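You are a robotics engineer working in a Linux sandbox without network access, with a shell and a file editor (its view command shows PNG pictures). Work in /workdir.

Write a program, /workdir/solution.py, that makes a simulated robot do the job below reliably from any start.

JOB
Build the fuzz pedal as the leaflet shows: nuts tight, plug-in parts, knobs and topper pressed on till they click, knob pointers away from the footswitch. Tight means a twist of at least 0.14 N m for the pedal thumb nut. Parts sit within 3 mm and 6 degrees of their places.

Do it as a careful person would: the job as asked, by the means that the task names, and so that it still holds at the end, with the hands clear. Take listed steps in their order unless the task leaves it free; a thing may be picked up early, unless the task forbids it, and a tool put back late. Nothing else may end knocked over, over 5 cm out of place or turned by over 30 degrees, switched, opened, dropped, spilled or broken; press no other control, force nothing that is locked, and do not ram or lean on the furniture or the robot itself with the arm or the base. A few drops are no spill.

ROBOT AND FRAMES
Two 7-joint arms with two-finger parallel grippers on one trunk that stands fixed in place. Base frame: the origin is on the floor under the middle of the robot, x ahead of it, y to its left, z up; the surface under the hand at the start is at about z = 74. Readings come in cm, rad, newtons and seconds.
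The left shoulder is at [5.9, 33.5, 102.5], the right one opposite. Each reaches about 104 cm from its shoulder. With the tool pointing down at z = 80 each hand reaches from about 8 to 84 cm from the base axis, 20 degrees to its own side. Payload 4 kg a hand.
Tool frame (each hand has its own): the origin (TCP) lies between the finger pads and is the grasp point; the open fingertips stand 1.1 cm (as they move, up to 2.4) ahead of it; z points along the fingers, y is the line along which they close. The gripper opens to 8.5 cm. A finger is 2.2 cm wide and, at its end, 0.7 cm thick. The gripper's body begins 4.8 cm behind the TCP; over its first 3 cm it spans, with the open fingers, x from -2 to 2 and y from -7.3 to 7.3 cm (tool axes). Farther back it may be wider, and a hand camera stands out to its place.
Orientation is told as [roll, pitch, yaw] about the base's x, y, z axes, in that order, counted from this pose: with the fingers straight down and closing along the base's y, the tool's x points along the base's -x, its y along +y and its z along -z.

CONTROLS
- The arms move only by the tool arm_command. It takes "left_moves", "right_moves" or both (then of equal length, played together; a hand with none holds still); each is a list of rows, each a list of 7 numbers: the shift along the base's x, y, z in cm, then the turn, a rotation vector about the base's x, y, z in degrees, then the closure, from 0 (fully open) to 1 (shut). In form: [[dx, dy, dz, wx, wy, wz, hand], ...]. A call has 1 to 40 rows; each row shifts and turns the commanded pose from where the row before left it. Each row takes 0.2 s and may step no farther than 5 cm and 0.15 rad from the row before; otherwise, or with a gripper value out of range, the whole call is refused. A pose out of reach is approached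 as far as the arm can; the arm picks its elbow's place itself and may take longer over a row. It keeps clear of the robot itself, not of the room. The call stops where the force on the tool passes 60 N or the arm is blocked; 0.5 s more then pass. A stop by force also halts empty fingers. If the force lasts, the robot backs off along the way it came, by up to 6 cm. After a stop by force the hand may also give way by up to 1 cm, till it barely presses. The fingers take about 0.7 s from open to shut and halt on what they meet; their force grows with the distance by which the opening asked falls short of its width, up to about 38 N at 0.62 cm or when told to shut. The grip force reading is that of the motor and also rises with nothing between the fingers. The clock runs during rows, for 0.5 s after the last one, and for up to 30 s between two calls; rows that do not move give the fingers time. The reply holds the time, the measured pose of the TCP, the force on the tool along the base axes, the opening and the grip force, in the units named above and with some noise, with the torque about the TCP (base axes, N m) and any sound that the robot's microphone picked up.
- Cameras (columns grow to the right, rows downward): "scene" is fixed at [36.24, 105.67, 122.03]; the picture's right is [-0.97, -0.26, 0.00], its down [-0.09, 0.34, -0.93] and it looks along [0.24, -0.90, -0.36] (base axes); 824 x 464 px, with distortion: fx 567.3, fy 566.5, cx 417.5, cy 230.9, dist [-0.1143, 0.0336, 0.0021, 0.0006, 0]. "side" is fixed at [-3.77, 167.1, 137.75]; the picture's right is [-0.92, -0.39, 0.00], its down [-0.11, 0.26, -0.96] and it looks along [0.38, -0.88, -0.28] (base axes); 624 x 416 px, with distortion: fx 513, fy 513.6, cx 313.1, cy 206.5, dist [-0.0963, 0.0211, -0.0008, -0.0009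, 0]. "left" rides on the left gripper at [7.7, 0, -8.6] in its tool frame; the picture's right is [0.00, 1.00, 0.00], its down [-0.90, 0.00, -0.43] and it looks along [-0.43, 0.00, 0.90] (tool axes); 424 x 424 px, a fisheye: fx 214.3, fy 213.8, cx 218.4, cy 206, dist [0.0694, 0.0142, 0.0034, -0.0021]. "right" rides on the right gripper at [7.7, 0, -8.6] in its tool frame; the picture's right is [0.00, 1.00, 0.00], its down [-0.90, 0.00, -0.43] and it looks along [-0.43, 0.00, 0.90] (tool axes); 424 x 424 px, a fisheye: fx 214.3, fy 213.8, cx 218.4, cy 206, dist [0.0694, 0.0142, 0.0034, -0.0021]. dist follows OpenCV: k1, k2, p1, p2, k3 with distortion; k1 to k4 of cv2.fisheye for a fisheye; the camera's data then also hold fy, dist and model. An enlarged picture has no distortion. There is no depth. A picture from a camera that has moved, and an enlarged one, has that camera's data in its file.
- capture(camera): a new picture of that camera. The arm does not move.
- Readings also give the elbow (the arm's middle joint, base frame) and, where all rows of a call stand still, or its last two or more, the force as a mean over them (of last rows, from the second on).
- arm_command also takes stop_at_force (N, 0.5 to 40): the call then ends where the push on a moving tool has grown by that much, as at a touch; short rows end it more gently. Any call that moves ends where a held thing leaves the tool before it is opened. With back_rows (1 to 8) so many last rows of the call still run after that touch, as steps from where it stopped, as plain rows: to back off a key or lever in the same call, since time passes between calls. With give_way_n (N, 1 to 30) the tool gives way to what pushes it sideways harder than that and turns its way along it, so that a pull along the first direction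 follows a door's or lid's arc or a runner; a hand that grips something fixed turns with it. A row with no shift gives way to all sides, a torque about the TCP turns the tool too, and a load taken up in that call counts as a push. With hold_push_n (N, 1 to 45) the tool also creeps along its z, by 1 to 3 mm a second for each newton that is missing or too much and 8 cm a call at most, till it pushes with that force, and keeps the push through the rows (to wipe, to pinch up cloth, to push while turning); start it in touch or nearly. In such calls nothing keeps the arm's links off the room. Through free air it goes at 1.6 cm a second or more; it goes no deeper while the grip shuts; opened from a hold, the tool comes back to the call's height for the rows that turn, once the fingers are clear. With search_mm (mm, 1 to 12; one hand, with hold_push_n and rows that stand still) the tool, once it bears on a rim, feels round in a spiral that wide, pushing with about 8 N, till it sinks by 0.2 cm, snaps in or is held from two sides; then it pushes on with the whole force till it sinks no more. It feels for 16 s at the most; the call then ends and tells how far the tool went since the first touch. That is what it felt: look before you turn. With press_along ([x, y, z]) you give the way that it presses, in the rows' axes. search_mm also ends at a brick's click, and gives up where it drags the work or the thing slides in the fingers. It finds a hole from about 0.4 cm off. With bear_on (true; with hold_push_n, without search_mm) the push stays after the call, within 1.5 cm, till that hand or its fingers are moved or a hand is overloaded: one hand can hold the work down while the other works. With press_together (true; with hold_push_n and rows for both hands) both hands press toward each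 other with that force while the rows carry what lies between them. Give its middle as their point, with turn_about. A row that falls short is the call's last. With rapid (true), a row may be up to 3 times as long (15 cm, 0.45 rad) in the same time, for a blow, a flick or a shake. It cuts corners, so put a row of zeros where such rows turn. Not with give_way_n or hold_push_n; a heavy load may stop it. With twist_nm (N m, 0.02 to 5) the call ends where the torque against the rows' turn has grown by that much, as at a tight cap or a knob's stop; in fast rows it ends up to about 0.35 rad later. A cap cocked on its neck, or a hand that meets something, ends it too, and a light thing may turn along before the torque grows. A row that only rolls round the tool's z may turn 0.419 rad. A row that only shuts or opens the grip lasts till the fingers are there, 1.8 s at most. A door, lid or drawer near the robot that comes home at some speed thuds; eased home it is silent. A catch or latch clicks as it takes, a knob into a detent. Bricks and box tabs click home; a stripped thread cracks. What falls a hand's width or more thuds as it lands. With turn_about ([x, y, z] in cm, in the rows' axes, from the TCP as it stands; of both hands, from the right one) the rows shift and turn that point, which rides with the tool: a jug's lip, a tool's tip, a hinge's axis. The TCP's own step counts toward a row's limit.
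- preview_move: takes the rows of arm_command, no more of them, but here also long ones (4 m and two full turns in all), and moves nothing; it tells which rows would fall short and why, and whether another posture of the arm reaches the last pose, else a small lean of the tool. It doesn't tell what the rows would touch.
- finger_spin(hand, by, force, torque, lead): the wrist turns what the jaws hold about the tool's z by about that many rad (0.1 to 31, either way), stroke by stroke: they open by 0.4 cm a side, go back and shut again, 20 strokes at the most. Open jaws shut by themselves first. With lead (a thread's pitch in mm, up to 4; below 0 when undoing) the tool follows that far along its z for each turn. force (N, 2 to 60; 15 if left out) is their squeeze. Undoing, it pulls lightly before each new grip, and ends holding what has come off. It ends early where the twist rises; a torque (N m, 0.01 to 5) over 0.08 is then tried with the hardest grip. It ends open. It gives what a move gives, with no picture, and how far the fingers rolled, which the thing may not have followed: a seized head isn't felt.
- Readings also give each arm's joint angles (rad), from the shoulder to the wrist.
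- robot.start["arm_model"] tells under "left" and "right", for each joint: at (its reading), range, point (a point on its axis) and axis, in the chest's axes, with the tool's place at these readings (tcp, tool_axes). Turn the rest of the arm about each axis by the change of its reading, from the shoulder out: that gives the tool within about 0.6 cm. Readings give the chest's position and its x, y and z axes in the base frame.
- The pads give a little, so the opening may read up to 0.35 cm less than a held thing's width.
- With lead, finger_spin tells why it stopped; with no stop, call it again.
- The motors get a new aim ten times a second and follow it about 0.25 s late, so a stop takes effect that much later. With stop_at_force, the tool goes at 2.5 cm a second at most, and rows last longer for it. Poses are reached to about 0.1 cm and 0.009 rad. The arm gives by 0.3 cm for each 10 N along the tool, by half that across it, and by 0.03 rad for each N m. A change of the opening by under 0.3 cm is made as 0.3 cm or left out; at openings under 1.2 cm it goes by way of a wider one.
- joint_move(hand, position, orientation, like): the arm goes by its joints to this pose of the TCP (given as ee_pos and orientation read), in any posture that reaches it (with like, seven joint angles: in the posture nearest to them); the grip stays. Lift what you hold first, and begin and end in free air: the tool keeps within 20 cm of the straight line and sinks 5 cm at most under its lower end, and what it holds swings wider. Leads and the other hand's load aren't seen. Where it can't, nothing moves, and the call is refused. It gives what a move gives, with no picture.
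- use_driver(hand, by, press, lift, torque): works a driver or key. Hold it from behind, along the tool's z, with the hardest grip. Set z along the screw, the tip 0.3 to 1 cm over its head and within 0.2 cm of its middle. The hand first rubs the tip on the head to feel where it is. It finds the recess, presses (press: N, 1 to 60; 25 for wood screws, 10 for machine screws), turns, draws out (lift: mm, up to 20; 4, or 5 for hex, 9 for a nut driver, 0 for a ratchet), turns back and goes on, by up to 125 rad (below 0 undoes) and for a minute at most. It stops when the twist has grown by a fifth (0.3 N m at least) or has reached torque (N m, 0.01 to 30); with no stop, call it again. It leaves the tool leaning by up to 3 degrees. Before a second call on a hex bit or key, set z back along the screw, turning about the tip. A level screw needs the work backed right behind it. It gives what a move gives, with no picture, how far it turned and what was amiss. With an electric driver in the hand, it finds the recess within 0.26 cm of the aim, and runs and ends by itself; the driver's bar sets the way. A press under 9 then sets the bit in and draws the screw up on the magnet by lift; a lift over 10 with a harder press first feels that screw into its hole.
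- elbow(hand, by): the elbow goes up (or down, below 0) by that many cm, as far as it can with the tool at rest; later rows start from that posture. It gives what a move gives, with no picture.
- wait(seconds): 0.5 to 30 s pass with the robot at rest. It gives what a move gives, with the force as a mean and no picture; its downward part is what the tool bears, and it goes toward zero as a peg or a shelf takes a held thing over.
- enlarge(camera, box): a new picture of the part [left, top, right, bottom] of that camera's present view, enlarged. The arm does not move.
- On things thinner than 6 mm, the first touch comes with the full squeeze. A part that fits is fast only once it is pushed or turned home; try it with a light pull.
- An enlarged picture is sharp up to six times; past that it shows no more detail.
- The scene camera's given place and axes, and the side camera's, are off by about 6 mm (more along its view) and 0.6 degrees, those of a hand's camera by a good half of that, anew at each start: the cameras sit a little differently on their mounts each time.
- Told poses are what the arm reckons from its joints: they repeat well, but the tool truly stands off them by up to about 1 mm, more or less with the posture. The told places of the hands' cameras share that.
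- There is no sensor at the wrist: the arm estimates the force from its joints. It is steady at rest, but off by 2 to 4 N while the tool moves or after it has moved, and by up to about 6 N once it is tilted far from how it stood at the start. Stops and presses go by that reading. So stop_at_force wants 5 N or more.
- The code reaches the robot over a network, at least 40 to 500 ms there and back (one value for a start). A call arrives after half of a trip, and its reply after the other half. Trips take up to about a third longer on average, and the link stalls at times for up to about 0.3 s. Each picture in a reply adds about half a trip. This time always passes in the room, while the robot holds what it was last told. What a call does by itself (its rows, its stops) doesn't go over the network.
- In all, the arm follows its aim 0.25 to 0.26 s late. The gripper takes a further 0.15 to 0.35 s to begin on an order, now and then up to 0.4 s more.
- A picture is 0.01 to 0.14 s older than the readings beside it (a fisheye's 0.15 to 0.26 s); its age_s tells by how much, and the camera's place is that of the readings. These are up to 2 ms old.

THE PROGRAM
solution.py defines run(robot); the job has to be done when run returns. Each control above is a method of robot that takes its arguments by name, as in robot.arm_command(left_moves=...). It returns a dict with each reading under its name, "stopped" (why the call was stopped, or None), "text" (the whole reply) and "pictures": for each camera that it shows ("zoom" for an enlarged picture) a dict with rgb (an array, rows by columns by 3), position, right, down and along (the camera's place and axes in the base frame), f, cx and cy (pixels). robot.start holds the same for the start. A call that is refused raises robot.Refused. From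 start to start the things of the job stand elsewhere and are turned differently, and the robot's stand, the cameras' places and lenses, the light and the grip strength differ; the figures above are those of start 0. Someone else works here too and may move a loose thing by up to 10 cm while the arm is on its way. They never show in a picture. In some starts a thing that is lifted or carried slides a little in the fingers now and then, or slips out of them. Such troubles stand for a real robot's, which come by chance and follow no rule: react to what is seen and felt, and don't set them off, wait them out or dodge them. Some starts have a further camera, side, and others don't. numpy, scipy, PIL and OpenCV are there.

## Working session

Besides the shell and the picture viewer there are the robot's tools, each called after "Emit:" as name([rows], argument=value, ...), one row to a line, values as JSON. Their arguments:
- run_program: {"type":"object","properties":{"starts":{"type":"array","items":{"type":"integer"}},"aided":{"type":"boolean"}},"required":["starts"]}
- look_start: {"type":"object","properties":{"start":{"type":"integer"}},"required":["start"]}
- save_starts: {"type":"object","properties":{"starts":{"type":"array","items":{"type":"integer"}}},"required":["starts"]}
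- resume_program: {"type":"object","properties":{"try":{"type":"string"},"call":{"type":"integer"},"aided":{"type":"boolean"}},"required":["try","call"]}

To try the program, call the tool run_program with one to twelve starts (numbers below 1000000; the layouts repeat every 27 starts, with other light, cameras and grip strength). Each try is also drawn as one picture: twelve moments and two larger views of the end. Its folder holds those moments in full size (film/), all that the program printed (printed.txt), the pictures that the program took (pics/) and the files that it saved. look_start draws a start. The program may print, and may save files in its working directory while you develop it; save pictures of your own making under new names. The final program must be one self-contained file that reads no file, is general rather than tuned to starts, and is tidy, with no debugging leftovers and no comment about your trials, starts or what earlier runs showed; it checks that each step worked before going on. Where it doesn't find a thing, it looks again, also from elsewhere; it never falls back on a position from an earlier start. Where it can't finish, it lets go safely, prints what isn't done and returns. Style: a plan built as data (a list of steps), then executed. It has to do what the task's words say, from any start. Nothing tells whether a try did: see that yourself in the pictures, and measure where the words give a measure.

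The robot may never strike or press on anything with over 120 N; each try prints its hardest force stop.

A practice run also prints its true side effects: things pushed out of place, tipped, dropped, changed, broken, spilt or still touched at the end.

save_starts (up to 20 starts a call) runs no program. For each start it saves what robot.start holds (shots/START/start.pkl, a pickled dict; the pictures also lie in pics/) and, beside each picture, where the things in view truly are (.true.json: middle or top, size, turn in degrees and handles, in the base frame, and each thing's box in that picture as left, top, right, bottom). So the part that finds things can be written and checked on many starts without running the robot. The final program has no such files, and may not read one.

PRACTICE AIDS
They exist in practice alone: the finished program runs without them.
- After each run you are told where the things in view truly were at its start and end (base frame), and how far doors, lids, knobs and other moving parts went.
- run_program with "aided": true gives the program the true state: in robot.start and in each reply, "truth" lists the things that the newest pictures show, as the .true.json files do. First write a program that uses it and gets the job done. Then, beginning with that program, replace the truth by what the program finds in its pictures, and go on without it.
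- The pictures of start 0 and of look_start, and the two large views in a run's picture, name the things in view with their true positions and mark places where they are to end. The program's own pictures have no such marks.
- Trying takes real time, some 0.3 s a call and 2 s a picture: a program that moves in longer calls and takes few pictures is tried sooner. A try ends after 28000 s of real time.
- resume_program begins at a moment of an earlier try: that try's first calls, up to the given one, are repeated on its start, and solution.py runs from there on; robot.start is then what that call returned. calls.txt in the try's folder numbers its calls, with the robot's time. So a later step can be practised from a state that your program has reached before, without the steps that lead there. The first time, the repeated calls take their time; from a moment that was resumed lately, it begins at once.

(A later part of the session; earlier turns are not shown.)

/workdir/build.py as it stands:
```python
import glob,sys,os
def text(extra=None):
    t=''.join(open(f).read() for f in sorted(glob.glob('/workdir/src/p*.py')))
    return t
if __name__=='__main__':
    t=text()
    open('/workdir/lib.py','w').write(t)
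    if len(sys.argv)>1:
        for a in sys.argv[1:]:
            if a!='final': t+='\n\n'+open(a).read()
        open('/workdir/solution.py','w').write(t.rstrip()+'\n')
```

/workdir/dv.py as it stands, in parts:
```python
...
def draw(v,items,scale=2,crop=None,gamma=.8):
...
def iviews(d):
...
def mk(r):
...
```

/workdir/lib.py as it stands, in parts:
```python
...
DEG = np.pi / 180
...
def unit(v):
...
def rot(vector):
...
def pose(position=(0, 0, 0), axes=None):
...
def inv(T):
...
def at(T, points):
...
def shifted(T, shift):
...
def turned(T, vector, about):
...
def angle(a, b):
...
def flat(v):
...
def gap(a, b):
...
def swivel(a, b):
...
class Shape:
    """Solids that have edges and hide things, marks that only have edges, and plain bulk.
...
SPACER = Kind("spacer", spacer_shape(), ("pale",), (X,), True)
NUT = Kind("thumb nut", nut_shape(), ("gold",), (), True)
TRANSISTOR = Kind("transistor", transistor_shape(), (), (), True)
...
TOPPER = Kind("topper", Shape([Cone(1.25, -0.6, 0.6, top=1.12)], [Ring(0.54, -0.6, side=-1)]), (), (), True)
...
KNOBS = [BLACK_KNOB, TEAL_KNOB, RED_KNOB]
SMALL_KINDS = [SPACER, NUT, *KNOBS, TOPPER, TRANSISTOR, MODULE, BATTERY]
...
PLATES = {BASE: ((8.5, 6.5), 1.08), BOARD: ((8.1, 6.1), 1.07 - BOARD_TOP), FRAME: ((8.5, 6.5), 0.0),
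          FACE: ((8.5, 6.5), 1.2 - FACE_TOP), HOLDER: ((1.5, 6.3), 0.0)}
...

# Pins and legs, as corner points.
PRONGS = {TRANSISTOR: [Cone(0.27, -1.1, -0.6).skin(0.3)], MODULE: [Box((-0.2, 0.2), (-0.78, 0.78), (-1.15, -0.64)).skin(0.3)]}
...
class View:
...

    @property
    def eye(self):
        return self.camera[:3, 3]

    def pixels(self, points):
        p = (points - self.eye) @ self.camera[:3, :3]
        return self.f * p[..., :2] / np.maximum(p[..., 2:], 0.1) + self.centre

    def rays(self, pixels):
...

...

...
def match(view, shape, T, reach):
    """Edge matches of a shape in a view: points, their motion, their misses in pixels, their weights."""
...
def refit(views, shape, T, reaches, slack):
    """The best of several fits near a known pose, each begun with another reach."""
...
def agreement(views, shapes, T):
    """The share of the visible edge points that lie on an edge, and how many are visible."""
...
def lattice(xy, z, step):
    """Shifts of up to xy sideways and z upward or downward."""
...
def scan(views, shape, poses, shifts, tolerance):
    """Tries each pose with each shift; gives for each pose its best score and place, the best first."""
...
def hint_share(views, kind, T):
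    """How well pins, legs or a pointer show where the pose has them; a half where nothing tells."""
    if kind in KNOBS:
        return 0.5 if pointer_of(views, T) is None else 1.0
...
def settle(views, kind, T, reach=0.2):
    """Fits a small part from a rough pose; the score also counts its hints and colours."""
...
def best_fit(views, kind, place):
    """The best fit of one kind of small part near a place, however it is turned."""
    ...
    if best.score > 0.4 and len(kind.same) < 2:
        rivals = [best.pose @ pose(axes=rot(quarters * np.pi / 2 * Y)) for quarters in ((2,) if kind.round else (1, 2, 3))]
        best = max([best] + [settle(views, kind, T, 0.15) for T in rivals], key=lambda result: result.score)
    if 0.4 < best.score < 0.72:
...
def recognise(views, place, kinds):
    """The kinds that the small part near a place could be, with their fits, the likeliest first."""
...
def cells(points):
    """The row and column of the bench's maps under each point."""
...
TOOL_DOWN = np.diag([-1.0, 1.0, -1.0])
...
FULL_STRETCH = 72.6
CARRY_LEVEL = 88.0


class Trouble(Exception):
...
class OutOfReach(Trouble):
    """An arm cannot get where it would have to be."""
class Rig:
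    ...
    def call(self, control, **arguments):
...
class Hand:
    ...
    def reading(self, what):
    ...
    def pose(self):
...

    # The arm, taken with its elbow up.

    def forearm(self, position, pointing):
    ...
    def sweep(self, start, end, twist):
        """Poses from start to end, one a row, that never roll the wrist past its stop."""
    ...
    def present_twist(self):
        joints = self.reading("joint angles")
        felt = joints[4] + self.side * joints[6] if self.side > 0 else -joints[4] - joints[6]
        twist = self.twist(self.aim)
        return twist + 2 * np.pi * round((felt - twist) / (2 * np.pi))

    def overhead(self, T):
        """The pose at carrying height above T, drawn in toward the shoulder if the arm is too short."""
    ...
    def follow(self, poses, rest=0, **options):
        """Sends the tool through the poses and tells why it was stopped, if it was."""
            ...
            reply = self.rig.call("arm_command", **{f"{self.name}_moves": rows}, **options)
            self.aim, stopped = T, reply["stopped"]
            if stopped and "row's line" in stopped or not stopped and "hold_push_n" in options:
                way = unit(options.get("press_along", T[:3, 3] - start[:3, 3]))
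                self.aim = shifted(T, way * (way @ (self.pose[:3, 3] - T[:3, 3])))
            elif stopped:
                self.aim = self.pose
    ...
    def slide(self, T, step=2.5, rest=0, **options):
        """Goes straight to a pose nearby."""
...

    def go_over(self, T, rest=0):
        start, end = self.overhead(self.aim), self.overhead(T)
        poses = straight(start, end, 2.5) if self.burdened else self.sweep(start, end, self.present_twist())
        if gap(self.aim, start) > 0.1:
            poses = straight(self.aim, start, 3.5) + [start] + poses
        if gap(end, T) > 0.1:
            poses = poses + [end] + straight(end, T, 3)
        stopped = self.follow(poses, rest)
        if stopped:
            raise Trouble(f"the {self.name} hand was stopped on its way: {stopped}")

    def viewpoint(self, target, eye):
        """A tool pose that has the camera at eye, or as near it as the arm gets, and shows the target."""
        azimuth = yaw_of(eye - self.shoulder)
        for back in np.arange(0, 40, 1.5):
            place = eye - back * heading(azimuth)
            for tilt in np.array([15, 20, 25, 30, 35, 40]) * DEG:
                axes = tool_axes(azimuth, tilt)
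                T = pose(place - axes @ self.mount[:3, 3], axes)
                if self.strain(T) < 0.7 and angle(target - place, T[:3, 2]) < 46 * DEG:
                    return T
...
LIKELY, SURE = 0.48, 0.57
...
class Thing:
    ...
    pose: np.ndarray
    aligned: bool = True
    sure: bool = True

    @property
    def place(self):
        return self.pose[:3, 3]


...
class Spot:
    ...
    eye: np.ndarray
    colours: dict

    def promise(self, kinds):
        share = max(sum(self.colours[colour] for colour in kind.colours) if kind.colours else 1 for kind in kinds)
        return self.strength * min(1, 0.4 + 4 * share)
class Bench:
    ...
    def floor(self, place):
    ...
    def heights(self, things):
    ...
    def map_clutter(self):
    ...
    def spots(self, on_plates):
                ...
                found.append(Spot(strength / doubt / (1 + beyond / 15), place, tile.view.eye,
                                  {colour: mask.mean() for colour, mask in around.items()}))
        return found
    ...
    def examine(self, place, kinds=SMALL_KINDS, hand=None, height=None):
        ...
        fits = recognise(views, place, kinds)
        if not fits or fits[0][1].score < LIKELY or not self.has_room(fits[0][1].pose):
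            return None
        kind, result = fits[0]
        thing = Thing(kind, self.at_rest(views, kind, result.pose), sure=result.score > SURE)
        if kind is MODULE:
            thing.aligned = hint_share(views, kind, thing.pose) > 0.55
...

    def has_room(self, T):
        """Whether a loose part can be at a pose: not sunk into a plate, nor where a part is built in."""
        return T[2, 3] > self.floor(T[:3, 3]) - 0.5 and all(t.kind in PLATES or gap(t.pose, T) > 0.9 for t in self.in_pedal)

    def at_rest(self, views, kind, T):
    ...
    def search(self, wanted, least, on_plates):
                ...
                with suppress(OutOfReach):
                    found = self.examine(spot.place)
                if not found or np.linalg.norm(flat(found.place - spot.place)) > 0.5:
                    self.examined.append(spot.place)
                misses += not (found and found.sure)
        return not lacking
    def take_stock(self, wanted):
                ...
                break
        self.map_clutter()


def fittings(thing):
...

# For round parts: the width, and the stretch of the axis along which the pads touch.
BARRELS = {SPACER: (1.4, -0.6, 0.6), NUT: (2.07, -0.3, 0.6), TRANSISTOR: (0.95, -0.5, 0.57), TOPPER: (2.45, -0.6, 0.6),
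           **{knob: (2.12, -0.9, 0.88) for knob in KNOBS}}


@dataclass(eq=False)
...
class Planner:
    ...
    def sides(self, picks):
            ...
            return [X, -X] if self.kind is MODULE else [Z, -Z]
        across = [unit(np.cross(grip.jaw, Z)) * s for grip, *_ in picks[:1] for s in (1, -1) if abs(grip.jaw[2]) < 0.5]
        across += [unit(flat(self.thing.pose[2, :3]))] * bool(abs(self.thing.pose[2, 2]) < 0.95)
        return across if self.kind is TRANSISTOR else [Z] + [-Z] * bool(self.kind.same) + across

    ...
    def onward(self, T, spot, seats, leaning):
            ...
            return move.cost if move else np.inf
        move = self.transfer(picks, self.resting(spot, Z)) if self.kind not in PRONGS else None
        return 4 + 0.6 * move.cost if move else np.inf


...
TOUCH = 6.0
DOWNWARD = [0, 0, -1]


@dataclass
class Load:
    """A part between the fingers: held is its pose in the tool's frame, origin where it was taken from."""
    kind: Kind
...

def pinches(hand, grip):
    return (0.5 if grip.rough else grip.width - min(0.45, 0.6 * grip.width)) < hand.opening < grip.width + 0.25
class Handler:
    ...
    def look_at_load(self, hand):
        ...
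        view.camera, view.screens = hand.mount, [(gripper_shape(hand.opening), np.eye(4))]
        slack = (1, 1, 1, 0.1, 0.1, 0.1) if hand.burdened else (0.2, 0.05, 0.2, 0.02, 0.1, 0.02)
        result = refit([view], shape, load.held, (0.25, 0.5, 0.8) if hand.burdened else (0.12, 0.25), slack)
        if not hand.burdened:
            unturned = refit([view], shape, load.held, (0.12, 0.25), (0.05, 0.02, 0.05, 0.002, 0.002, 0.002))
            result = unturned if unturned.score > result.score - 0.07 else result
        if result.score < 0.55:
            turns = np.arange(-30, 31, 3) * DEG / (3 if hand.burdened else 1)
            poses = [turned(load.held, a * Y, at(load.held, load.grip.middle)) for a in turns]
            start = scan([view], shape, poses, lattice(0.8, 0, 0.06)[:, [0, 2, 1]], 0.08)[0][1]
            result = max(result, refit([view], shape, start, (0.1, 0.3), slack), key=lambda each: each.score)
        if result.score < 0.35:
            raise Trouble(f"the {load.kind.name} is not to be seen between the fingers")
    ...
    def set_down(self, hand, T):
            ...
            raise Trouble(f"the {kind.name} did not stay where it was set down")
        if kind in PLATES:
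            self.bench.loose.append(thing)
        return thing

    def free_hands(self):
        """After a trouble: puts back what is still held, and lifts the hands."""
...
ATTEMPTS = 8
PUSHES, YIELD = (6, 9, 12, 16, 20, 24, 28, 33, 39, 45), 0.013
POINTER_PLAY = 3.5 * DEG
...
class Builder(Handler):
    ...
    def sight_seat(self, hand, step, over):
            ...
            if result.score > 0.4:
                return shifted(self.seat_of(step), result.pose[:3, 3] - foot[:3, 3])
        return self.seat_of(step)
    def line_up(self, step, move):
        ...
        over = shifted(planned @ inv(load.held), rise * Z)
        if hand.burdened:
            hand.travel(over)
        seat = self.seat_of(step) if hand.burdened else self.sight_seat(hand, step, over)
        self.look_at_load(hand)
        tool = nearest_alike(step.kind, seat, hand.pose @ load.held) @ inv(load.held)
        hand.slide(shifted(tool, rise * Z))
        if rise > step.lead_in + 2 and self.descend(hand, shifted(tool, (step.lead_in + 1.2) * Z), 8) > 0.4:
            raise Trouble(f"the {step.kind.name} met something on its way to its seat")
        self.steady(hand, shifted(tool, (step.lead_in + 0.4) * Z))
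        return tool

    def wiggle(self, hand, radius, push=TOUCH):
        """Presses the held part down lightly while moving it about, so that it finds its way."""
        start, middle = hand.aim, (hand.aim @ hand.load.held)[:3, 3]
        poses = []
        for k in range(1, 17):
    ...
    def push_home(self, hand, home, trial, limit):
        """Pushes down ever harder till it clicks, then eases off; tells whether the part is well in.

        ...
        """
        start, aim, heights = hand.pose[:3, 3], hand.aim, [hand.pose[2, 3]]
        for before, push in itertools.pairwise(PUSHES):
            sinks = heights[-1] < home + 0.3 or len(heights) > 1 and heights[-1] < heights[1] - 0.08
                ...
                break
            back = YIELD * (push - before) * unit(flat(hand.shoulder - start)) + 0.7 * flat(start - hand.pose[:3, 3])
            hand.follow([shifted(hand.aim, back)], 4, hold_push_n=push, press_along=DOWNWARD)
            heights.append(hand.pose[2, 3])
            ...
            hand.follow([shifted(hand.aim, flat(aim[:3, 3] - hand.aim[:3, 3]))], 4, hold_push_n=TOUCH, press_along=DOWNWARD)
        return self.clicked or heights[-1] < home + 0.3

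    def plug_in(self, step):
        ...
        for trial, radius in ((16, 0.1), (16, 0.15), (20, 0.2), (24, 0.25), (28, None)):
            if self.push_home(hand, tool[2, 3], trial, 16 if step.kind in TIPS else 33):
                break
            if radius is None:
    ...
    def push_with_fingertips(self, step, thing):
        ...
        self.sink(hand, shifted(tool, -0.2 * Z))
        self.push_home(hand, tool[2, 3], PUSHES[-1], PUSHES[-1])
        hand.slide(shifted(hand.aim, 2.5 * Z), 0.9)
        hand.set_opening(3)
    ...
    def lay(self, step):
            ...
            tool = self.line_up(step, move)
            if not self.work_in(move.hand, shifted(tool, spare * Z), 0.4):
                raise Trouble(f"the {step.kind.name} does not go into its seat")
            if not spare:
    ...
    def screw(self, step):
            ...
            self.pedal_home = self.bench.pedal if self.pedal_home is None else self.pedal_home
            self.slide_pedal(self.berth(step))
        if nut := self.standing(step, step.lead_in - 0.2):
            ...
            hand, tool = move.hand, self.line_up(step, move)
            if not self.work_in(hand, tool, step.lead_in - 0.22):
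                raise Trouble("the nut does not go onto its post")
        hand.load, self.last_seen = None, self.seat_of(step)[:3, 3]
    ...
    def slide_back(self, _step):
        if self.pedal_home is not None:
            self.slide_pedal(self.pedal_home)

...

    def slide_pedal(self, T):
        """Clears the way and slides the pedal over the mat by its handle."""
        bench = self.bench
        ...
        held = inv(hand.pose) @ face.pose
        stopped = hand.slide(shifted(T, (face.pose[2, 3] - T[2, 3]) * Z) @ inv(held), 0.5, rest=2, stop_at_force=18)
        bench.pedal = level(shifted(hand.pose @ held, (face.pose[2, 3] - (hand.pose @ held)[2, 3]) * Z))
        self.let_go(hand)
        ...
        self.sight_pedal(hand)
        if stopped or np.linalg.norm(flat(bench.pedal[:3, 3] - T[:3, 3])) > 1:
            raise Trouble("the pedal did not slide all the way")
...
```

```bash
cd /workdir && cat > t45.py <<'EOF'
from dv import *
R=pickle.load(open('inhand_fits.pkl','rb'))
for name,L in R.items():
    zs=[]
    for d,n,A,B,C,T0,tool,t in L:
        e=lambda T:((tool@T)[:3,3]-t['centre']).round(2) if t else None
        if t and name in('thumb nut','battery'):zs.append(e(A.pose)[2])
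        if (t and np.linalg.norm(e(T0)[:2])>.19) or B.score-A.score>.15 or max(B.score,C.score)-A.score>.22 or A.score<.42:
            print(name[:9],d[5:],n,'%.2f %.2f %.2f'%(A.score,B.score,C.score),'B',(B.pose[:3,3]-T0[:3,3]).round(2),'C r%.1f'%(swivel(C.pose,T0)/DEG),'err',e(T0),e(B.pose),t and t['tilt'])
    if zs:print(name,'z err',np.mean(zs).round(2),np.std(zs).round(2),min(zs),max(zs))
EOF
python3 t45.py
```

```text
spacer 19 242 0.30 0.30 0.31 B [-0.   -0.    0.01] C r0.8 err None None None
module 10 323 0.33 0.51 0.53 B [-0.1   0.02  0.02] C r0.6 err [-0.04  0.32 -0.06] [-0.06  0.41 -0.04] 91
module 10 389 0.05 0.20 0.20 B [-0.08 -0.   -0.05] C r0.7 err [ 0.11 -0.02 -0.33] [ 0.11 -0.02 -0.24] 135
module 11 789 0.06 0.07 0.07 B [-0.02  0.   -0.01] C r0.3 err None None None
module 12 250 0.58 0.78 0.68 B [-0.13  0.01  0.1 ] C r1.2 err [-0.17  0.23 -0.08] [-0.27  0.16 -0.19] 90
module 13 682 0.44 0.49 0.64 B [-0.04 -0.01  0.02] C r2.1 err [-0.04 -0.19  0.04] [-0.02 -0.15  0.02] 90
module 13 703 0.71 0.81 0.93 B [-0.02 -0.   -0.08] C r5.4 err [0.11 0.11 0.19] [0.05 0.11 0.23] 0
module 4 247 0.49 0.59 0.61 B [-0.12  0.    0.09] C r3.4 err [ 0.12 -0.23 -0.04] [ 0.08 -0.09 -0.08] 95
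module 6 457 0.33 0.31 0.59 B [0.03 0.   0.03] C r6.2 err [-0.19 -0.27 -0.02] [-0.18 -0.25 -0.05] 92
module 7 258 0.56 0.57 0.56 B [ 0.03  0.   -0.02] C r0.3 err [-0.09 -0.18 -0.05] [-0.08 -0.16 -0.03] 90
module 8 287 0.72 0.74 0.66 B [-0.04 -0.   -0.05] C r1.6 err [-0.21  0.23 -0.08] [-0.22  0.22 -0.02] 90
module 8 309 0.50 0.70 0.71 B [-0.01  0.   -0.07] C r0.5 err [0.1  0.02 0.16] [0.05 0.02 0.22] 1
module 9 254 0.10 0.14 0.14 B [ 0.1  -0.    0.07] C r0.1 err [0.24 0.34 0.52] [0.33 0.34 0.44] 71
module 15 314 0.63 0.68 0.69 B [-0.06  0.01 -0.01] C r1.7 err [-0.19  0.27  0.02] [-0.23  0.21  0.02] 90
module 16 296 0.63 0.64 0.66 B [-0.04 -0.    0.01] C r0.3 err [-0.12 -0.15  0.03] [-0.14 -0.17  0.05] 90
module 16 318 0.40 0.78 0.79 B [ 0.03 -0.   -0.09] C r0.3 err [0.08 0.05 0.16] [0.05 0.05 0.25] 0
module 17 271 0.41 0.43 0.58 B [ 0.04 -0.    0.05] C r1.4 err [-0.08  0.19  0.01] [-0.08  0.15 -0.03] 90
module 18 246 0.13 0.24 0.26 B [-0.1   0.   -0.06] C r0.8 err [ 0.16  0.43 -0.14] [ 0.08  0.45 -0.05] 82
module 19 353 0.40 0.37 0.60 B [-0.01 -0.    0.01] C r1.3 err [-0.25 -0.19  0.04] [-0.25 -0.18  0.03] 90
module 21 279 0.60 0.84 0.85 B [ 0.02  0.   -0.09] C r0.5 err [0.03 0.01 0.15] [-0.01  0.01  0.24] 1
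module 22 1134 0.59 0.54 0.64 B [-0.03  0.01 -0.  ] C r0.4 err [-0.02  0.27  0.  ] [-0.05  0.26  0.01] 89
module 23 263 0.39 0.46 0.63 B [-0.03  0.    0.02] C r1.5 err [-0.05  0.12 -0.04] [-0.05  0.09 -0.06] 90
transisto 12 294 0.66 0.71 0.70 B [-0.02  0.03  0.03] C r0.1 err [ 0.03 -0.25 -0.01] [-0.01 -0.24 -0.04] 90
transisto 12 334 0.51 0.50 0.65 B [-0.01 -0.01  0.  ] C r1.5 err [-0.15 -0.19 -0.08] [-0.16 -0.2  -0.08] 90
transisto 2 302 0.63 0.72 0.72 B [-0.07  0.    0.04] C r0.1 err [0.06 0.27 0.03] [ 0.05  0.2  -0.01] 90
transisto 2 392 0.51 0.48 0.59 B [ 0.02  0.   -0.  ] C r2.5 err [-0.23  0.14  0.06] [-0.22  0.12  0.06] 90
transisto 4 313 0.56 0.64 0.67 B [-0.05 -0.    0.07] C r1.2 err [-0.03 -0.23  0.02] [-0.02 -0.18 -0.05] 90
transisto 6 519 0.54 0.62 0.70 B [-0.08  0.    0.  ] C r3.0 err [-0.16 -0.23 -0.08] [-0.14 -0.15 -0.1 ] 90
transisto 7 302 0.72 0.79 0.83 B [0.06 0.02 0.03] C r0.4 err [-0.24 -0.06  0.07] [-0.22 -0.    0.04] 91
transisto 7 342 0.49 0.49 0.65 B [ 0.01  0.   -0.02] C r1.5 err [-0.07 -0.29 -0.01] [-0.06 -0.28  0.01] 90
transisto 8 332 0.61 0.67 0.70 B [-0.06  0.    0.02] C r1.4 err [-0.13  0.19  0.03] [-0.08  0.14  0.01] 90
transisto 9 296 0.49 0.47 0.66 B [-0.02 -0.    0.01] C r1.8 err [-0.09 -0.27  0.02] [-0.1  -0.29  0.01] 90
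transisto 9 336 0.45 0.50 0.67 B [ 0.01 -0.01  0.06] C r2.0 err [-0.19 -0.36 -0.03] [-0.2  -0.34 -0.1 ] 90
transisto 14 375 0.41 0.42 0.44 B [ 0.01 -0.01 -0.01] C r0.0 err [ 0.05 -0.38 -0.01] [ 0.06 -0.37 -0.  ] 91
transisto 14 418 0.75 0.73 0.73 B [-0.02  0.02 -0.04] C r0.1 err [-0.22 -0.14  0.03] [-0.19 -0.13  0.08] 90
transisto 15 372 0.62 0.68 0.84 B [0.   0.02 0.04] C r1.6 err [ 0.02 -0.01  0.22] [ 0.01 -0.03  0.19] 1
transisto 16 354 0.74 0.77 0.86 B [ 0.   -0.02  0.  ] C r0.7 err [-0.14 -0.2   0.03] [-0.13 -0.19  0.03] 91
transisto 16 396 0.83 0.85 0.87 B [ 0.02 -0.01 -0.04] C r0.3 err [-0.1  -0.33  0.02] [-0.08 -0.32  0.06] 89
transisto 17 317 0.56 0.64 0.67 B [-0.05 -0.    0.07] C r0.9 err [-0.05 -0.22  0.01] [-0.03 -0.17 -0.06] 90
transisto 17 356 0.62 0.71 0.72 B [-0.04  0.    0.07] C r0.7 err [-0.07 -0.25  0.  ] [-0.06 -0.22 -0.06] 90
transisto 18 308 0.70 0.74 0.75 B [-0.05  0.    0.01] C r0.7 err [-0.13 -0.25 -0.08] [-0.12 -0.19 -0.09] 90
transisto 19 406 0.54 0.66 0.66 B [-0.05 -0.    0.08] C r0.7 err [-0.3  -0.19  0.02] [-0.26 -0.15 -0.06] 90
transisto 20 408 0.45 0.46 0.58 B [ 0.01  0.   -0.02] C r2.4 err [ 0.08  0.18 -0.01] [0.07 0.18 0.02] 90
transisto 21 310 0.43 0.52 0.71 B [-0.01 -0.02  0.  ] C r2.6 err [-0.    0.01  0.36] [0.01 0.02 0.36] 0
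transisto 22 1176 0.59 0.65 0.72 B [-0.03  0.    0.06] C r1.6 err [-0.1   0.17 -0.01] [-0.09  0.15 -0.07] 90
transisto 23 307 0.18 0.20 0.21 B [0.03 0.01 0.02] C r0.4 err None None None
transisto 23 326 0.61 0.65 0.70 B [-0.04  0.    0.03] C r1.3 err [ 0.03 -0.19  0.05] [ 0.02 -0.15  0.02] 90
transisto 23 366 0.55 0.55 0.68 B [-0.03  0.   -0.01] C r1.2 err [ 0.06 -0.23  0.03] [ 0.06 -0.26  0.04] 90
battery z err -0.05 0.04 -0.12 0.01
topper 17 662 0.40 0.74 0.74 B [-0.17  0.   -0.07] C r1.5 err None None None
topper 20 1078 0.38 0.64 0.66 B [0.06 0.02 0.13] C r9.6 err None None None
black kno 2 524 0.51 0.52 0.78 B [-0.   -0.   -0.03] C r2.9 err None None None
black kno 2 543 0.46 0.52 0.75 B [-0.01  0.01 -0.08] C r4.7 err None None None
black kno 14 653 0.55 0.71 0.73 B [-0.02  0.    0.15] C r0.1 err None None None
black kno 17 416 0.37 0.73 0.76 B [-0.14 -0.   -0.  ] C r1.9 err [0.08 0.03 0.04] [-0.04 -0.04 -0.  ] 0
black kno 18 685 0.49 0.68 0.79 B [-0.04  0.    0.13] C r2.2 err None None None
black kno 21 581 0.57 0.66 0.80 B [ 0.1   0.   -0.15] C r0.9 err None None None
teal knob 6 697 0.43 0.45 0.78 B [-0.04  0.01  0.03] C r5.0 err None None None
teal knob 9 491 0.53 0.42 0.76 B [-0.03  0.    0.07] C r2.3 err None None None
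teal knob 20 1139 0.47 0.64 0.70 B [-0.08 -0.    0.08] C r1.7 err None None None
teal knob 21 651 0.42 0.66 0.80 B [-0.01  0.    0.11] C r2.9 err None None None
thumb nut 15 548 0.60 0.60 0.88 B [ 0.    0.   -0.01] C r1.4 err [-0.02  0.03 -0.06] [-0.02  0.02 -0.05] 1
thumb nut 17 629 0.07 0.22 0.24 B [ 0.15 -0.    0.1 ] C r2.1 err [-0.08  0.1  -0.26] [-0.19  0.2  -0.35] 0
thumb nut z err -0.03 0.06 -0.26 0.07
```

```bash
cd /workdir && grep -h "fit sight_seat T:" runs/025_start*/dev.txt | sed 's/.*T://; s/ r \[.*//; s/ n[0-9]* d//' | awk '{gsub(/[\[\]]/,""); printf "%s %s z%s | ", $1, $(NF-3), $NF}'; echo; grep -E "^  (46[7-9]|47[0-8]) " runs/025_start18/dev.txt | cut -c1-200
```

```text
thumb 0.47 z-0.007 | topper 0.71 z-0.035 | black 0.40 z-0.027 | teal 0.40 z-0.034 | red 0.83 z-0.091 | thumb 0.53 z0.009 | topper 0.73 z-0.003 | teal 0.32 z-0.007 | teal 0.49 z-0.094 | teal 0.50 z-0.031 | red 0.61 z-0.011 | thumb 0.38 z-0.084 | topper 0.87 z-0.119 | black 0.81 z-0.123 | teal 0.74 z-0.158 | red 0.79 z-0.067 | thumb 0.49 z-0.093 | thumb 0.17 z-0.03 | thumb 0.18 z0.033 | thumb 0.41 z-0.088 | topper 0.43 z-0.084 | black 0.74 z-0.174 | teal 0.81 z-0.065 | red 0.74 z-0.083 | thumb 0.54 z0.043 | thumb 0.44 z-0.009 | topper 0.80 z-0.061 | black 0.58 z0.131 | teal 0.53 z-0.117 | red 0.38 z-0.017 | red 0.64 z-0.206 | thumb 0.38 z-0.113 | topper 0.55 z-0.33 | topper 0.80 z-0.101 | black 0.75 z-0.038 | teal 0.80 z-0.077 | red 0.44 z-0.047 | red 0.79 z-0.202 | thumb 0.45 z-0.118 | topper 0.79 z0.006 | black 0.38 z0.047 | teal 0.62 z-0.045 | thumb 0.44 z-0.114 | topper 0.74 z-0.002 | black 0.79 z-0.038 | black 0.48 z-0.012 | teal 0.32 z-0.056 | red 0.45 z-0.063 | thumb 0.53 z-0.008 | 
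  467 fit sight_pedal S:face plate 0.88 n267 d [ 0.078 -0.002 -0.023] r [ 0.  -0.  -0.2] at [62.947 -0.99  76.222]
  468 t1026 sight_seat<line_up l [63.93  7.43 86.49] F [ 0.3  0.2 -0.4] w 1.97 T[63.9,7.4,84.4]^3 
  469 fit sight_seat T:thumb nut 0.54 n220 d [ 0.055 -0.037  0.043] r [0. 0. 0.] at [70.053  3.898 76.266]
  470 fit look_at_load thumb nut 0.76 n87 d [-0.036 -0.007  0.002] r [-0.3  1.2  0. ] at [-0.103 -0.007  2.13 ]
  470 fit look_at_load thumb nut 0.62 n89 d [-0.023  0.    -0.015] r [-0.  0. -0.] at [-0.089  0.     2.113]
  471 t1028 line_up<screw l [70.21  3.8  86.46] F [-1.2  1.9  1.6] w 1.97 T[70.1,3.8,84.4]^2 
  472 t1030 descend<line_up l [70.32  3.83 85.38] F [-0.5  1.2  2.5] w 1.97 T[70.2,3.9,83.3]^2 
  473 t1032 steady<line_up l [70.31  3.8  84.63] F [-0.9  1.6  1.4] w 1.97 T[70.2,3.8,82.5]^2 
  474 t1034 steady<line_up l [70.19  3.8  84.7 ] F [0.4 1.9 2.4] w 1.97 T[70.1,3.8,82.6]^2 
  475 t1036 descend<sink l [70.19  3.8  84.07] F [0.4 1.2 2.4] w 1.97 T[70.1,3.8,82.0]^1 stopped in row 4 (left hand): FORCE
  476 t1056 spin<spin l [70.21  3.9  83.8 ] F [-0.2  2.2  0.8] w 0.0  fingers rolled: 2.618 strokes: 2 stopped: the grip shut on nothing
  477 t1058 set_opening<let_go l [70.21  3.9  83.8 ] F [-0.1  2.1  0.1] w 1.28  
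  478 t1059 let_go<screw l [70.22  3.85 86.32] F [ 0.4  1.6 -0.6] w 1.28  
```

```bash
cd /workdir && cp -r src src_025 && cat > ed1.py <<'EOF'
def sub(f,a,b):
    s=open(f).read();assert s.count(a)==1,(f,s.count(a),a[:60]);open(f,'w').write(s.replace(a,b))
H,B,R,G,D,U='src/p30_hands.py','src/p40_bench.py','src/p22_recognise.py','src/p50_grasps.py','src/p60_handler.py','src/p70_builder.py'
EOF
cat > ed2.py <<'EOF'
from ed1 import *
sub(H,'''CARRY_LEVEL = 88.0
''','''CARRY_LEVEL = 88.0
EASY_POSTURE = [0, 0.3, 0, 1.8, 0, 1.0, 0]
''')
sub(H,'''    # The arm, taken with its elbow up.
''','''    @property
    def wound_up(self):
        """Whether the elbow has swung far out or the wrist has come round the other way."""
        joints = self.reading("joint angles")
        return abs(joints[2]) > 1.7 or joints[5] < -0.8 or abs(joints[6]) > 2.9

    # The arm, taken with its elbow up.
''')
sub(H,'''        felt = joints[4] + self.side * joints[6] if self.side > 0 else -joints[4] - joints[6]
        twist = self.twist(self.aim)
''','''        felt, twist = self.side * (joints[4] + joints[6]), self.twist(self.aim)
''')
sub(H,'''            self.aim, stopped = T, reply["stopped"]
            if stopped''','''            self.aim, stopped = T, reply["stopped"]
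            if "out of reach" in reply["text"]:
                self.aim = self.pose
                raise OutOfReach(f"the {self.name} arm cannot follow")
            if stopped''')
sub(H,'''    def go_over(self, T, rest=0):
        start''','''    def go_over(self, T, rest=0):
        with suppress(OutOfReach):
            self.cross_to(T, rest)
            if not self.wound_up:
                return
        self.unwind()
        self.cross_to(T, rest)

    def unwind(self):
        """Goes home and takes up an easy posture there."""
        with suppress(OutOfReach):
            self.slide(self.overhead(self.aim))
        with suppress(OutOfReach):
            self.follow(self.sweep(self.aim, self.home, self.present_twist()))
        angles = Rotation.from_matrix(self.home[:3, :3] @ TOOL_DOWN).as_euler("xyz")
        self.rig.call("joint_move", hand=self.name, position=self.home[:3, 3].tolist(), orientation=angles.tolist(), like=EASY_POSTURE)
        self.aim = self.pose

    def cross_to(self, T, rest):
        start''')
sub(H,'''    def viewpoint(self''','''    def drag(self, T):
        """Draws what the fingers hold over the mat, making up for how far the arm lags behind under the load."""
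        if self.slide(T, 0.5, rest=2, stop_at_force=28):
            return
        lag = flat(T[:3, 3] - self.pose[:3, 3])
        if not self.follow([shifted(self.aim, share * lag) for share in (0.3, 0.6, 1, 1, 1, 1, 0.5, 0, 0)]):
            self.aim = T

    def viewpoint(self''')

# recognition
sub(R,'''        rivals = [best.pose @ pose(axes=rot(quarters * np.pi / 2 * Y)) for quarters in ((2,) if kind.round else (1, 2, 3))]
''','''        waist, turns = (np.mean(BARRELS[kind][1:]), [2]) if kind.round else (0, [1, 2, 3])
        rivals = [best.pose @ turned(np.eye(4), quarters * np.pi / 2 * Y, waist * Z) for quarters in turns]
''')
s='''# For round parts: the width, and the stretch of the axis along which the pads touch.
BARRELS = {SPACER: (1.4, -0.6, 0.6), NUT: (2.07, -0.3, 0.6), TRANSISTOR: (0.95, -0.5, 0.57), TOPPER: (2.45, -0.6, 0.6),
           **{knob: (2.12, -0.9, 0.88) for knob in KNOBS}}

'''
sub(G,s,'')
sub('src/p15_models.py','# Pins and legs, as corner points.',s+'# Pins and legs, as corner points.')
sub(B,'''    aligned: bool = True
    sure: bool = True
''','''    aligned: bool = True
    score: float = 1.0

    @property
    def sure(self):
        return self.score > SURE
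''')
sub(B,'''    colours: dict

''','''    colours: dict
    doubtful: bool

''')
sub(B,'''{colour: mask.mean() for colour, mask in around.items()}))''','''{colour: mask.mean() for colour, mask in around.items()}, doubt > 1))''')
sub(B,'''        if not fits or fits[0][1].score < LIKELY or not self.has_room(fits[0][1].pose):
            return None
        kind, result = fits[0]
        thing = Thing(kind, self.at_rest(views, kind, result.pose), sure=result.score > SURE)
''','''        if not fits or fits[0][1].score < LIKELY or not self.has_room(*fits[0]):
            return None
        kind, result = fits[0]
        thing = Thing(kind, self.at_rest(views, kind, result.pose), score=result.score)
''')
sub(B,'''    def has_room(self, T):
        """Whether a loose part can be at a pose: not sunk into a plate, nor where a part is built in."""
        return T[2, 3] > self.floor(T[:3, 3]) - 0.5 and all(t.kind in PLATES or gap(t.pose, T) > 0.9 for t in self.in_pedal)
''','''    def has_room(self, kind, result):
        """Whether a loose part can be as fitted: not sunk into a plate, nor afloat, nor where a part is built in."""
        T, points = result.pose, at(result.pose, kind.hull)
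        afloat = (points[:, 2] - self.heights(self.things)[cells(points)]).min() > 0.6 and result.score < 0.7
        sunk = T[2, 3] < self.floor(T[:3, 3]) - 0.5
        return not afloat and not sunk and all(t.kind in PLATES or gap(t.pose, T) > 0.9 for t in self.in_pedal)
''')
sub(B,'''                    found = self.examine(spot.place)
''','''                    found = self.examine(spot.place)
                if found and spot.doubtful:
                    found.score -= 0.06
''')
sub(B,'''                break
        self.map_clutter()
''','''                break
        for thing in [thing for thing in self.loose if not thing.sure]:
            if sum(t.kind is thing.kind and t.score > thing.score for t in self.loose) >= wanted.count(thing.kind):
                self.loose.remove(thing)
        self.map_clutter()
''')
# planner
sub(G,'''        across = [unit(np.cross(grip.jaw, Z)) * s for grip, *_ in picks[:1] for s in (1, -1) if abs(grip.jaw[2]) < 0.5]
        across += [unit(flat(self.thing.pose[2, :3]))] * bool(abs(self.thing.pose[2, 2]) < 0.95)
''','''        across = [unit(flat(self.thing.pose[2, :3]))] * bool(abs(self.thing.pose[2, 2]) < 0.95)
        for grip, held_axes, _, _ in picks:
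            side = -unit(flat(held_axes[2]))
            if abs(grip.jaw[2]) < 0.5 and abs(held_axes[2, 2]) < 0.77 and len(across) < 3 and all(side @ other < 0.8 for other in across):
                across.append(side)
''')
sub(G,'''        move = self.transfer(picks, self.resting(spot, Z)) if self.kind not in PRONGS else None
        return 4 + 0.6 * move.cost if move else np.inf
''','''        if self.kind in PRONGS:
            return 15.0
        move = self.transfer(picks, self.resting(spot, Z))
        return 4 + 0.6 * move.cost if move else np.inf
''')
# in-hand
sub(D,'''DOWNWARD = [0, 0, -1]
''','''DOWNWARD = [0, 0, -1]

# How a part may sit otherwise than it was taken: nearly as it was, shifted, or turned about the jaws' line too.
AS_TAKEN, SHIFTED, TURNED = (0.05, 0.02, 0.05, 0.002, 0.002, 0.002), (0.2, 0.05, 0.2, 0.002, 0.002, 0.002), (0.2, 0.05, 0.2, 0.02, 0.1, 0.02)
SAGGED = (1, 1, 1, 0.1, 0.1, 0.1)
''')
sub(D,'''        slack = (1, 1, 1, 0.1, 0.1, 0.1) if hand.burdened else (0.2, 0.05, 0.2, 0.02, 0.1, 0.02)
        result = refit([view], shape, load.held, (0.25, 0.5, 0.8) if hand.burdened else (0.12, 0.25), slack)
        if not hand.burdened:
            unturned = refit([view], shape, load.held, (0.12, 0.25), (0.05, 0.02, 0.05, 0.002, 0.002, 0.002))
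            result = unturned if unturned.score > result.score - 0.07 else result
        if result.score < 0.55:
            turns = np.arange(-30, 31, 3) * DEG / (3 if hand.burdened else 1)
            poses = [turned(load.held, a * Y, at(load.held, load.grip.middle)) for a in turns]
            start = scan([view], shape, poses, lattice(0.8, 0, 0.06)[:, [0, 2, 1]], 0.08)[0][1]
            result = max(result, refit([view], shape, start, (0.1, 0.3), slack), key=lambda each: each.score)
''','''        if hand.burdened:
            slack, margin = SAGGED, 0.0
            result = refit([view], shape, load.held, (0.25, 0.5, 0.8), slack)
        else:
            slack, margin = TURNED, 0.07 if load.kind is NUT else 0.17
            fits = [refit([view], shape, load.held, (0.12, 0.25), each) for each in (AS_TAKEN, SHIFTED, TURNED)]
            result = better(better(fits[0], fits[1], 0.08), fits[2], margin)
        if result.score < 0.55:
            turns = np.arange(-30, 31, 3) * DEG / (3 if hand.burdened else 1)
            poses = [turned(load.held, a * Y, at(load.held, load.grip.middle)) for a in turns]
            start = scan([view], shape, poses, lattice(0.8, 0, 0.06)[:, [0, 2, 1]], 0.08)[0][1]
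            result = better(result, refit([view], shape, start, (0.1, 0.3), slack), margin * (result.score > 0.35))
''')
sub(D,'''def pinches(hand, grip):''','''def better(usual, other, margin):
    """The other fit if it beats the usual one by the margin."""
    return other if other.score > usual.score + margin else usual


def pinches(hand, grip):''')
sub(D,'''        if kind in PLATES:
            self.bench.loose.append(thing)
        return thing
''','''        if kind in PLATES:
            self.bench.loose.append(thing)
        thing.score = 1.0
        return thing
''')
# builder
sub(U,'''PUSHES, YIELD = (6, 9, 12, 16, 20, 24, 28, 33, 39, 45), 0.013''','''PUSHES, YIELD, GIVE = (6, 9, 12, 16, 20, 24, 28, 33, 39, 45), 0.019, 0.02''')
sub(U,'''                return shifted(self.seat_of(step), result.pose[:3, 3] - foot[:3, 3])''','''                return shifted(self.seat_of(step), flat(result.pose[:3, 3] - foot[:3, 3]))''')
sub(U,'''        start, middle = hand.aim, (hand.aim @ hand.load.held)[:3, 3]
''','''        start, middle = hand.aim, (hand.aim @ hand.load.held if hand.load else hand.aim)[:3, 3]
''')
sub(U,'''        """Presses the held part down lightly while moving it about, so that it finds its way."""''','''        """Presses down while moving about a little, so that a part finds its way."""''')
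sub(U,'''        """Pushes down ever harder till it clicks, then eases off; tells whether the part is well in.''','''        """Pushes down ever harder till it clicks, then eases off; tells how far the tool stayed above home.''')
sub(U,'''        start, aim, heights = hand.pose[:3, 3], hand.aim, [hand.pose[2, 3]]
''','''        start, aim, heights, idle = hand.pose[:3, 3], hand.aim, [hand.pose[2, 3]], hand.reading("force") / 2
''')
sub(U,'''            back = YIELD * (push - before) * unit(flat(hand.shoulder - start)) + 0.7 * flat(start - hand.pose[:3, 3])
''','''            astray = flat(start - hand.pose[:3, 3] + GIVE * (hand.reading("force") - idle))
            back = YIELD * (push - before) * unit(flat(hand.shoulder - start)) + 0.7 * astray
''')
sub(U,'''        return self.clicked or heights[-1] < home + 0.3
''','''        return heights[-1] - home
''')
sub(U,'''            if self.push_home(hand, tool[2, 3], trial, 16 if step.kind in TIPS else 33):
''','''            short = self.push_home(hand, tool[2, 3], trial, 16 if step.kind in TIPS else 33)
            if self.clicked or short < 0.55 * step.lead_in:
''')
sub(U,'''        self.push_home(hand, tool[2, 3], PUSHES[-1], PUSHES[-1])
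        hand.slide''','''        for push in (33, PUSHES[-1]):
            self.push_home(hand, tool[2, 3], push, push)
            if not self.clicked:
                self.wiggle(hand, 0.2, 26)
                self.wiggle(hand, 0.1)
        hand.slide''')
sub(U,'''            if not self.work_in(hand, tool, step.lead_in - 0.22):
''','''            if not (self.work_in(hand, tool, step.lead_in - 0.42, (0.1, 0.15, 0.2)) or self.work_in(hand, tool, step.lead_in - 0.27)):
''')
sub(U,'''            if not self.work_in(move.hand, shifted(tool, spare * Z), 0.4):
''','''            if not self.work_in(move.hand, shifted(tool, spare * Z), min(0.4, 0.4 * step.lead_in)):
''')
sub(U,'''            self.slide_pedal(self.berth(step))''','''            self.slide_pedal(self.berth(step), 0.6)''')
sub(U,'''            self.slide_pedal(self.pedal_home)''','''            self.slide_pedal(self.pedal_home, 2.0)''')
sub(U,'''    def slide_pedal(self, T):
        """Clears the way and slides the pedal over the mat by its handle."""''','''    def slide_pedal(self, T, within):
        """Clears the way and slides the pedal over the mat by its handle, to within so much of the pose T."""''')
sub(U,'''        stopped = hand.slide(shifted(T, (face.pose[2, 3] - T[2, 3]) * Z) @ inv(held), 0.5, rest=2, stop_at_force=18)
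''','''        hand.drag(shifted(T, (face.pose[2, 3] - T[2, 3]) * Z) @ inv(held))
''')
sub(U,'''        if stopped or np.linalg.norm(flat(bench.pedal[:3, 3] - T[:3, 3])) > 1:''','''        if np.linalg.norm(flat(bench.pedal[:3, 3] - T[:3, 3])) > within:''')
EOF
python3 ed2.py && python3 build.py && grep -n "^def cells" -A6 lib.py; grep -n "sure\|\.score" rec.py sv.py | head
```

```text
712:def cells(points):
713-    """The row and column of the bench's maps under each point."""
714-    index = np.round((np.asarray(points)[..., :2] - CORNER) / CELL).astype(int)
715-    return index[..., 0].clip(0, EXTENT[0] - 1), index[..., 1].clip(0, EXTENT[1] - 1)
716-
717-
718-def paint(chart, points, value):
rec.py:52:        _pickle.dump(dict(n=[v.n for v in views],who=who,shape=name[0],T0=T,T=r.pose,score=r.score,tool=who=='look_at_load'),_fits);_fits.flush()
rec.py:53:        dbg(f'  {views[-1].n} fit {who} {name[0]} {r.score:.2f} n{r.points} d',r.pose[:3,3]-T[:3,3],'r',(rotvec(r.pose[:3,:3]@T[:3,:3].T)/DEG).round(1),'at',r.pose[:3,3])
rec.py:59:    dbg(f'  {views[0].n} rec {place[:2].round(1)} '+' '.join('%s %.2f t%d;'%(k.name,r.score,angle(r.pose[:3,2],Z)/DEG) for k,r in f[:2])+' %.1fs'%(_time.process_time()-t))
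rec.py:73:    _pickle.dump(dict(n=b.rig.robot.n,i=i,mounts=[h.mount for h in b.rig.hands],aims=[h.aim for h in b.rig.hands],closures=[h.closure for h in b.rig.hands],mat=B.mat.pose,pedal=B.pedal,built=[(k.name,T) for k,T in B.built],
rec.py:81:        if 'aims' in S:h.aim=S['aims'][k];h.closure=S['closures'][k]
```

```bash
cd /workdir && cat > t46.py <<'EOF'
"""redo all examine views of some runs; compare with truth"""
from dv import *
from sv import bench_of
import sys,re,os
for d in sys.argv[1:]:
    d='runs/'+d;recs={int(l.split()[0]):l for l in open(d+'/dev.txt') if re.match(r'\s+\d+ rec ',l)}
    B=bench_of(d,sorted(f[5:-4] for f in os.listdir(d) if f.startswith('stateS'))[0],None);B.loose=[t for t in B.loose if t.kind in PLATES];B.clutter*=0
    V=[]
    for r in iviews(d):
        if r['tag']!='examine':continue
        V.append(mk(r))
        if len(V)==3:
            l=recs.get(V[0].n)
            if l and os.environ.get('K','') in l.split(';')[0]:
                xy=np.array(re.search(r'\[(.*?)\]',l)[1].split(),float);place=np.array([*xy,B.floor(np.array([*xy,0]))+.5])
                f=recognise(V,place,[k for k in SMALL_KINDS if k.name in l.split(';')[0]] or SMALL_KINDS)
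                if f and f[0][1].score>LIKELY:
                    k,res=f[0];T=res.pose;tr=[t for t in r['truth'] if np.linalg.norm(t['centre']-T[:3,3])<1]
                    print(d[9:],V[0].n,k.name,'%.2f'%res.score,T[:3,3].round(1),'t%d'%(angle(T[:3,2],Z)/DEG),'room' if B.has_room(k,res) else 'NOROOM',[(t['centre'],t['tilt']) for t in tr])
            V=[]
            if l and int(l.split()[0])>int(os.environ.get('N',9999)):break
EOF
K=nut N=300 python3 t46.py 025_start22 | head -12; grep -m3 -B1 "PICK transistor" runs/025_start20/dev.txt | cut -c1-150
```

```text
start22 44 thumb nut 0.81 [58.7 24.7 75.6] t0 room [([58.7, 24.7, 75.7], 0)]
start22 50 thumb nut 0.83 [54.7 26.9 75.7] t0 room [([54.7, 26.9, 75.7], 0)]
start22 64 thumb nut 0.81 [55.2 19.5 75.7] t0 room [([55.2, 19.5, 75.7], 0)]
start22 123 thumb nut 0.71 [50.3 -9.8 74.3] t0 NOROOM [([50.3, -9.8, 74.6], 180)]
== step 8 press the transistor
PICK transistor [63.629 15.167 75.604] t90 l c0.0 9/0>-105/0 (0.00,0.30) w0.95 -> [59.    23.    75.754] t90
--
  414 rec [59. 23.] transistor 0.64 t91; 2.0s
PICK transistor [58.951 22.964 75.604] t90 l c6.4 75/-55>30/35 (0.60,0.00) w0.95 -> [69.408 -4.862 78.751] t0
--
== step 9 press the transistor
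PICK transistor [ 52.357 -29.82   74.569] t180 r c4.0 0/0>-117/0 (0.75,0.45) w0.97 -> [ 59.5   -37.     75.819] t180
```

```bash
cd /workdir && cat > t47.py <<'EOF'
from dv import *
V=[mk(r) for r in iviews('runs/025_start22') if 123<=r['n']<=127]
place=np.array([50.3,-9.8,75.3]);b=best_fit(V,NUT,place)
print(b.score,b.pose[:3,3])
f=settle(V,NUT,b.pose@turned(np.eye(4),np.pi*Y,.15*Z),.15);print(f.score,f.pose[:3,3],f.pose[:3,2])
g=settle(V,NUT,pose([50.3,-9.8,74.6],rot(np.pi*Y)),.1);print(g.score,g.pose[:3,3],g.pose[:3,2])
tile([draw(v,[(NUT.shape,x.pose)],1.2,330) for x in(b,g) for v in V],'pics/a.png',3,1)
EOF
python3 t47.py
```

```text
0.71348042752871 [50.334 -9.833 74.248]
0.7051808162341505 [50.332 -9.833 74.55 ] [ 0.002  0.001 -1.   ]
0.7044610759426202 [50.332 -9.833 74.55 ] [ 0.002  0.001 -1.   ]
```

View /workdir/pics/a.png

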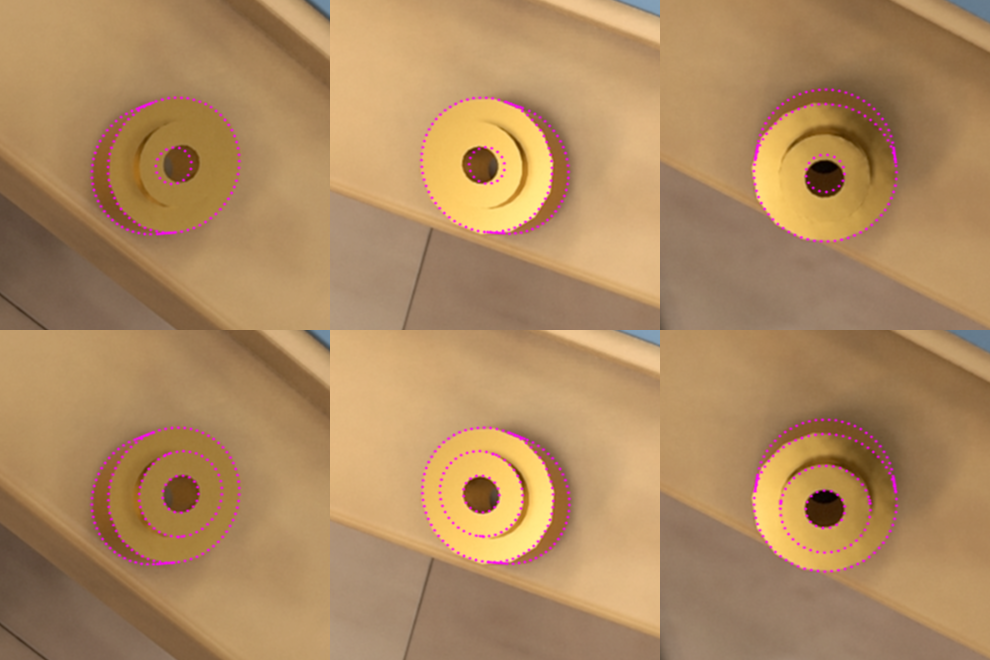

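```bash
cd /workdir && cat > ed2.py <<'EOF'
from ed1 import *
sub(R,'''    """How well pins, legs or a pointer show where the pose has them; a half where nothing tells."""
''','''    """How well pins, legs, a pointer or a nut's bore show where the pose has them; a half where nothing tells."""
    if kind is NUT:
        share, points = agreement(views, BORE, T)
        return share if points > 40 else 0.5
''')
sub('src/p15_models.py','''# Pins and legs, as corner points.''','''BORE = Shape(marks=[mark for mark in NUT.shape.drawn if isinstance(mark, Ring)], bulk=NUT.shape.solid, step=0.04)

# Pins and legs, as corner points.''')
EOF
python3 ed2.py && python3 build.py && python3 t47.py && (K=nut N=330 python3 t46.py 025_start{14,15,16,17,18} > /tmp/a.txt & K=nut N=330 python3 t46.py 025_start{19,20,21,22,23} 024_start{2,6,9,13} > /tmp/b.txt; wait; cat /tmp/a.txt /tmp/b.txt | awk '{print $1,$5,$(9),$(10),$NF}' | sed 's/start//' | tr '\n' '|' | cut -c1-2500)
```

```text
0.7854478222819253 [50.332 -9.833 74.55 ]
0.6577703652222036 [50.335 -9.833 74.248] [-0.007  0.003  1.   ]
0.7853974267889807 [50.332 -9.833 74.55 ] [ 0.002  0.001 -1.   ]
14 0.78 t0 room 0)]|14 0.93 t0 room 0)]|14 0.90 t0 room 0)]|14 0.94 t0 room 0)]|15 0.90 t35 room 35)]|15 0.88 75.7] t0 0)]|15 0.94 75.7] t0 0)]|15 0.92 t90 room 90)]|15 0.96 t0 room 0)]|16 0.97 t0 room 0)]|16 0.96 t0 room 0)]|16 0.89 75.7] t0 0)]|16 0.89 t0 room 0)]|17 0.88 t0 room 0)]|17 0.95 75.7] t0 0)]|17 0.71 75.7] t1 0)]|17 0.84 75.7] t0 0)]|18 0.91 t0 room 0)]|18 0.93 t0 room 0)]|18 0.93 t1 room 0)]|18 0.85 75.6] t0 0)]|18 0.86 t0 room 0)]|19 0.90 t0 room 0)]|19 0.86 t0 room 0)]|19 0.82 t0 room 0)]|19 0.95 75.7] t0 0)]|20 0.93 t0 room 0)]|20 0.90 74.9] t39 39)]|20 0.93 t0 room 0)]|20 0.85 75.6] t0 0)]|21 0.89 t0 room 0)]|21 0.90 t0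 room 0)]|21 0.96 t0 room 0)]|21 0.92 75.7] t0 0)]|22 0.91 t0 room 0)]|22 0.93 t0 room 0)]|22 0.90 t0 room 0)]|22 0.78 t179 room 180)]|23 0.94 t0 room 0)]|23 0.85 t0 room 0)]|23 0.94 t34 room 34)]|23 0.86 74.9] t90 90)]|2 0.90 t0 room 0)]|2 0.88 t0 room 0)]|2 0.95 75.7] t0 0)]|2 0.88 t0 room 0)]|6 0.88 75.7] t0 0)]|6 0.92 t0 room 0)]|6 0.85 t0 room 0)]|6 0.78 75. ] 90)]|6 0.53 ] t179 0)]|6 0.93 t0 room 0)]|6 0.90 t0 room 0)]|9 0.80 t33 room 34)]|9 0.86 t0 room 0)]|9 0.92 t0 room 0)]|9 0.94 75.8] t0 0)]|13 0.78 t0 room 0)]|13 0.82 75.7] t0 0)]|13 0.91 t0 room 0)]|13 0.94 75.7] t0 0)]|
```

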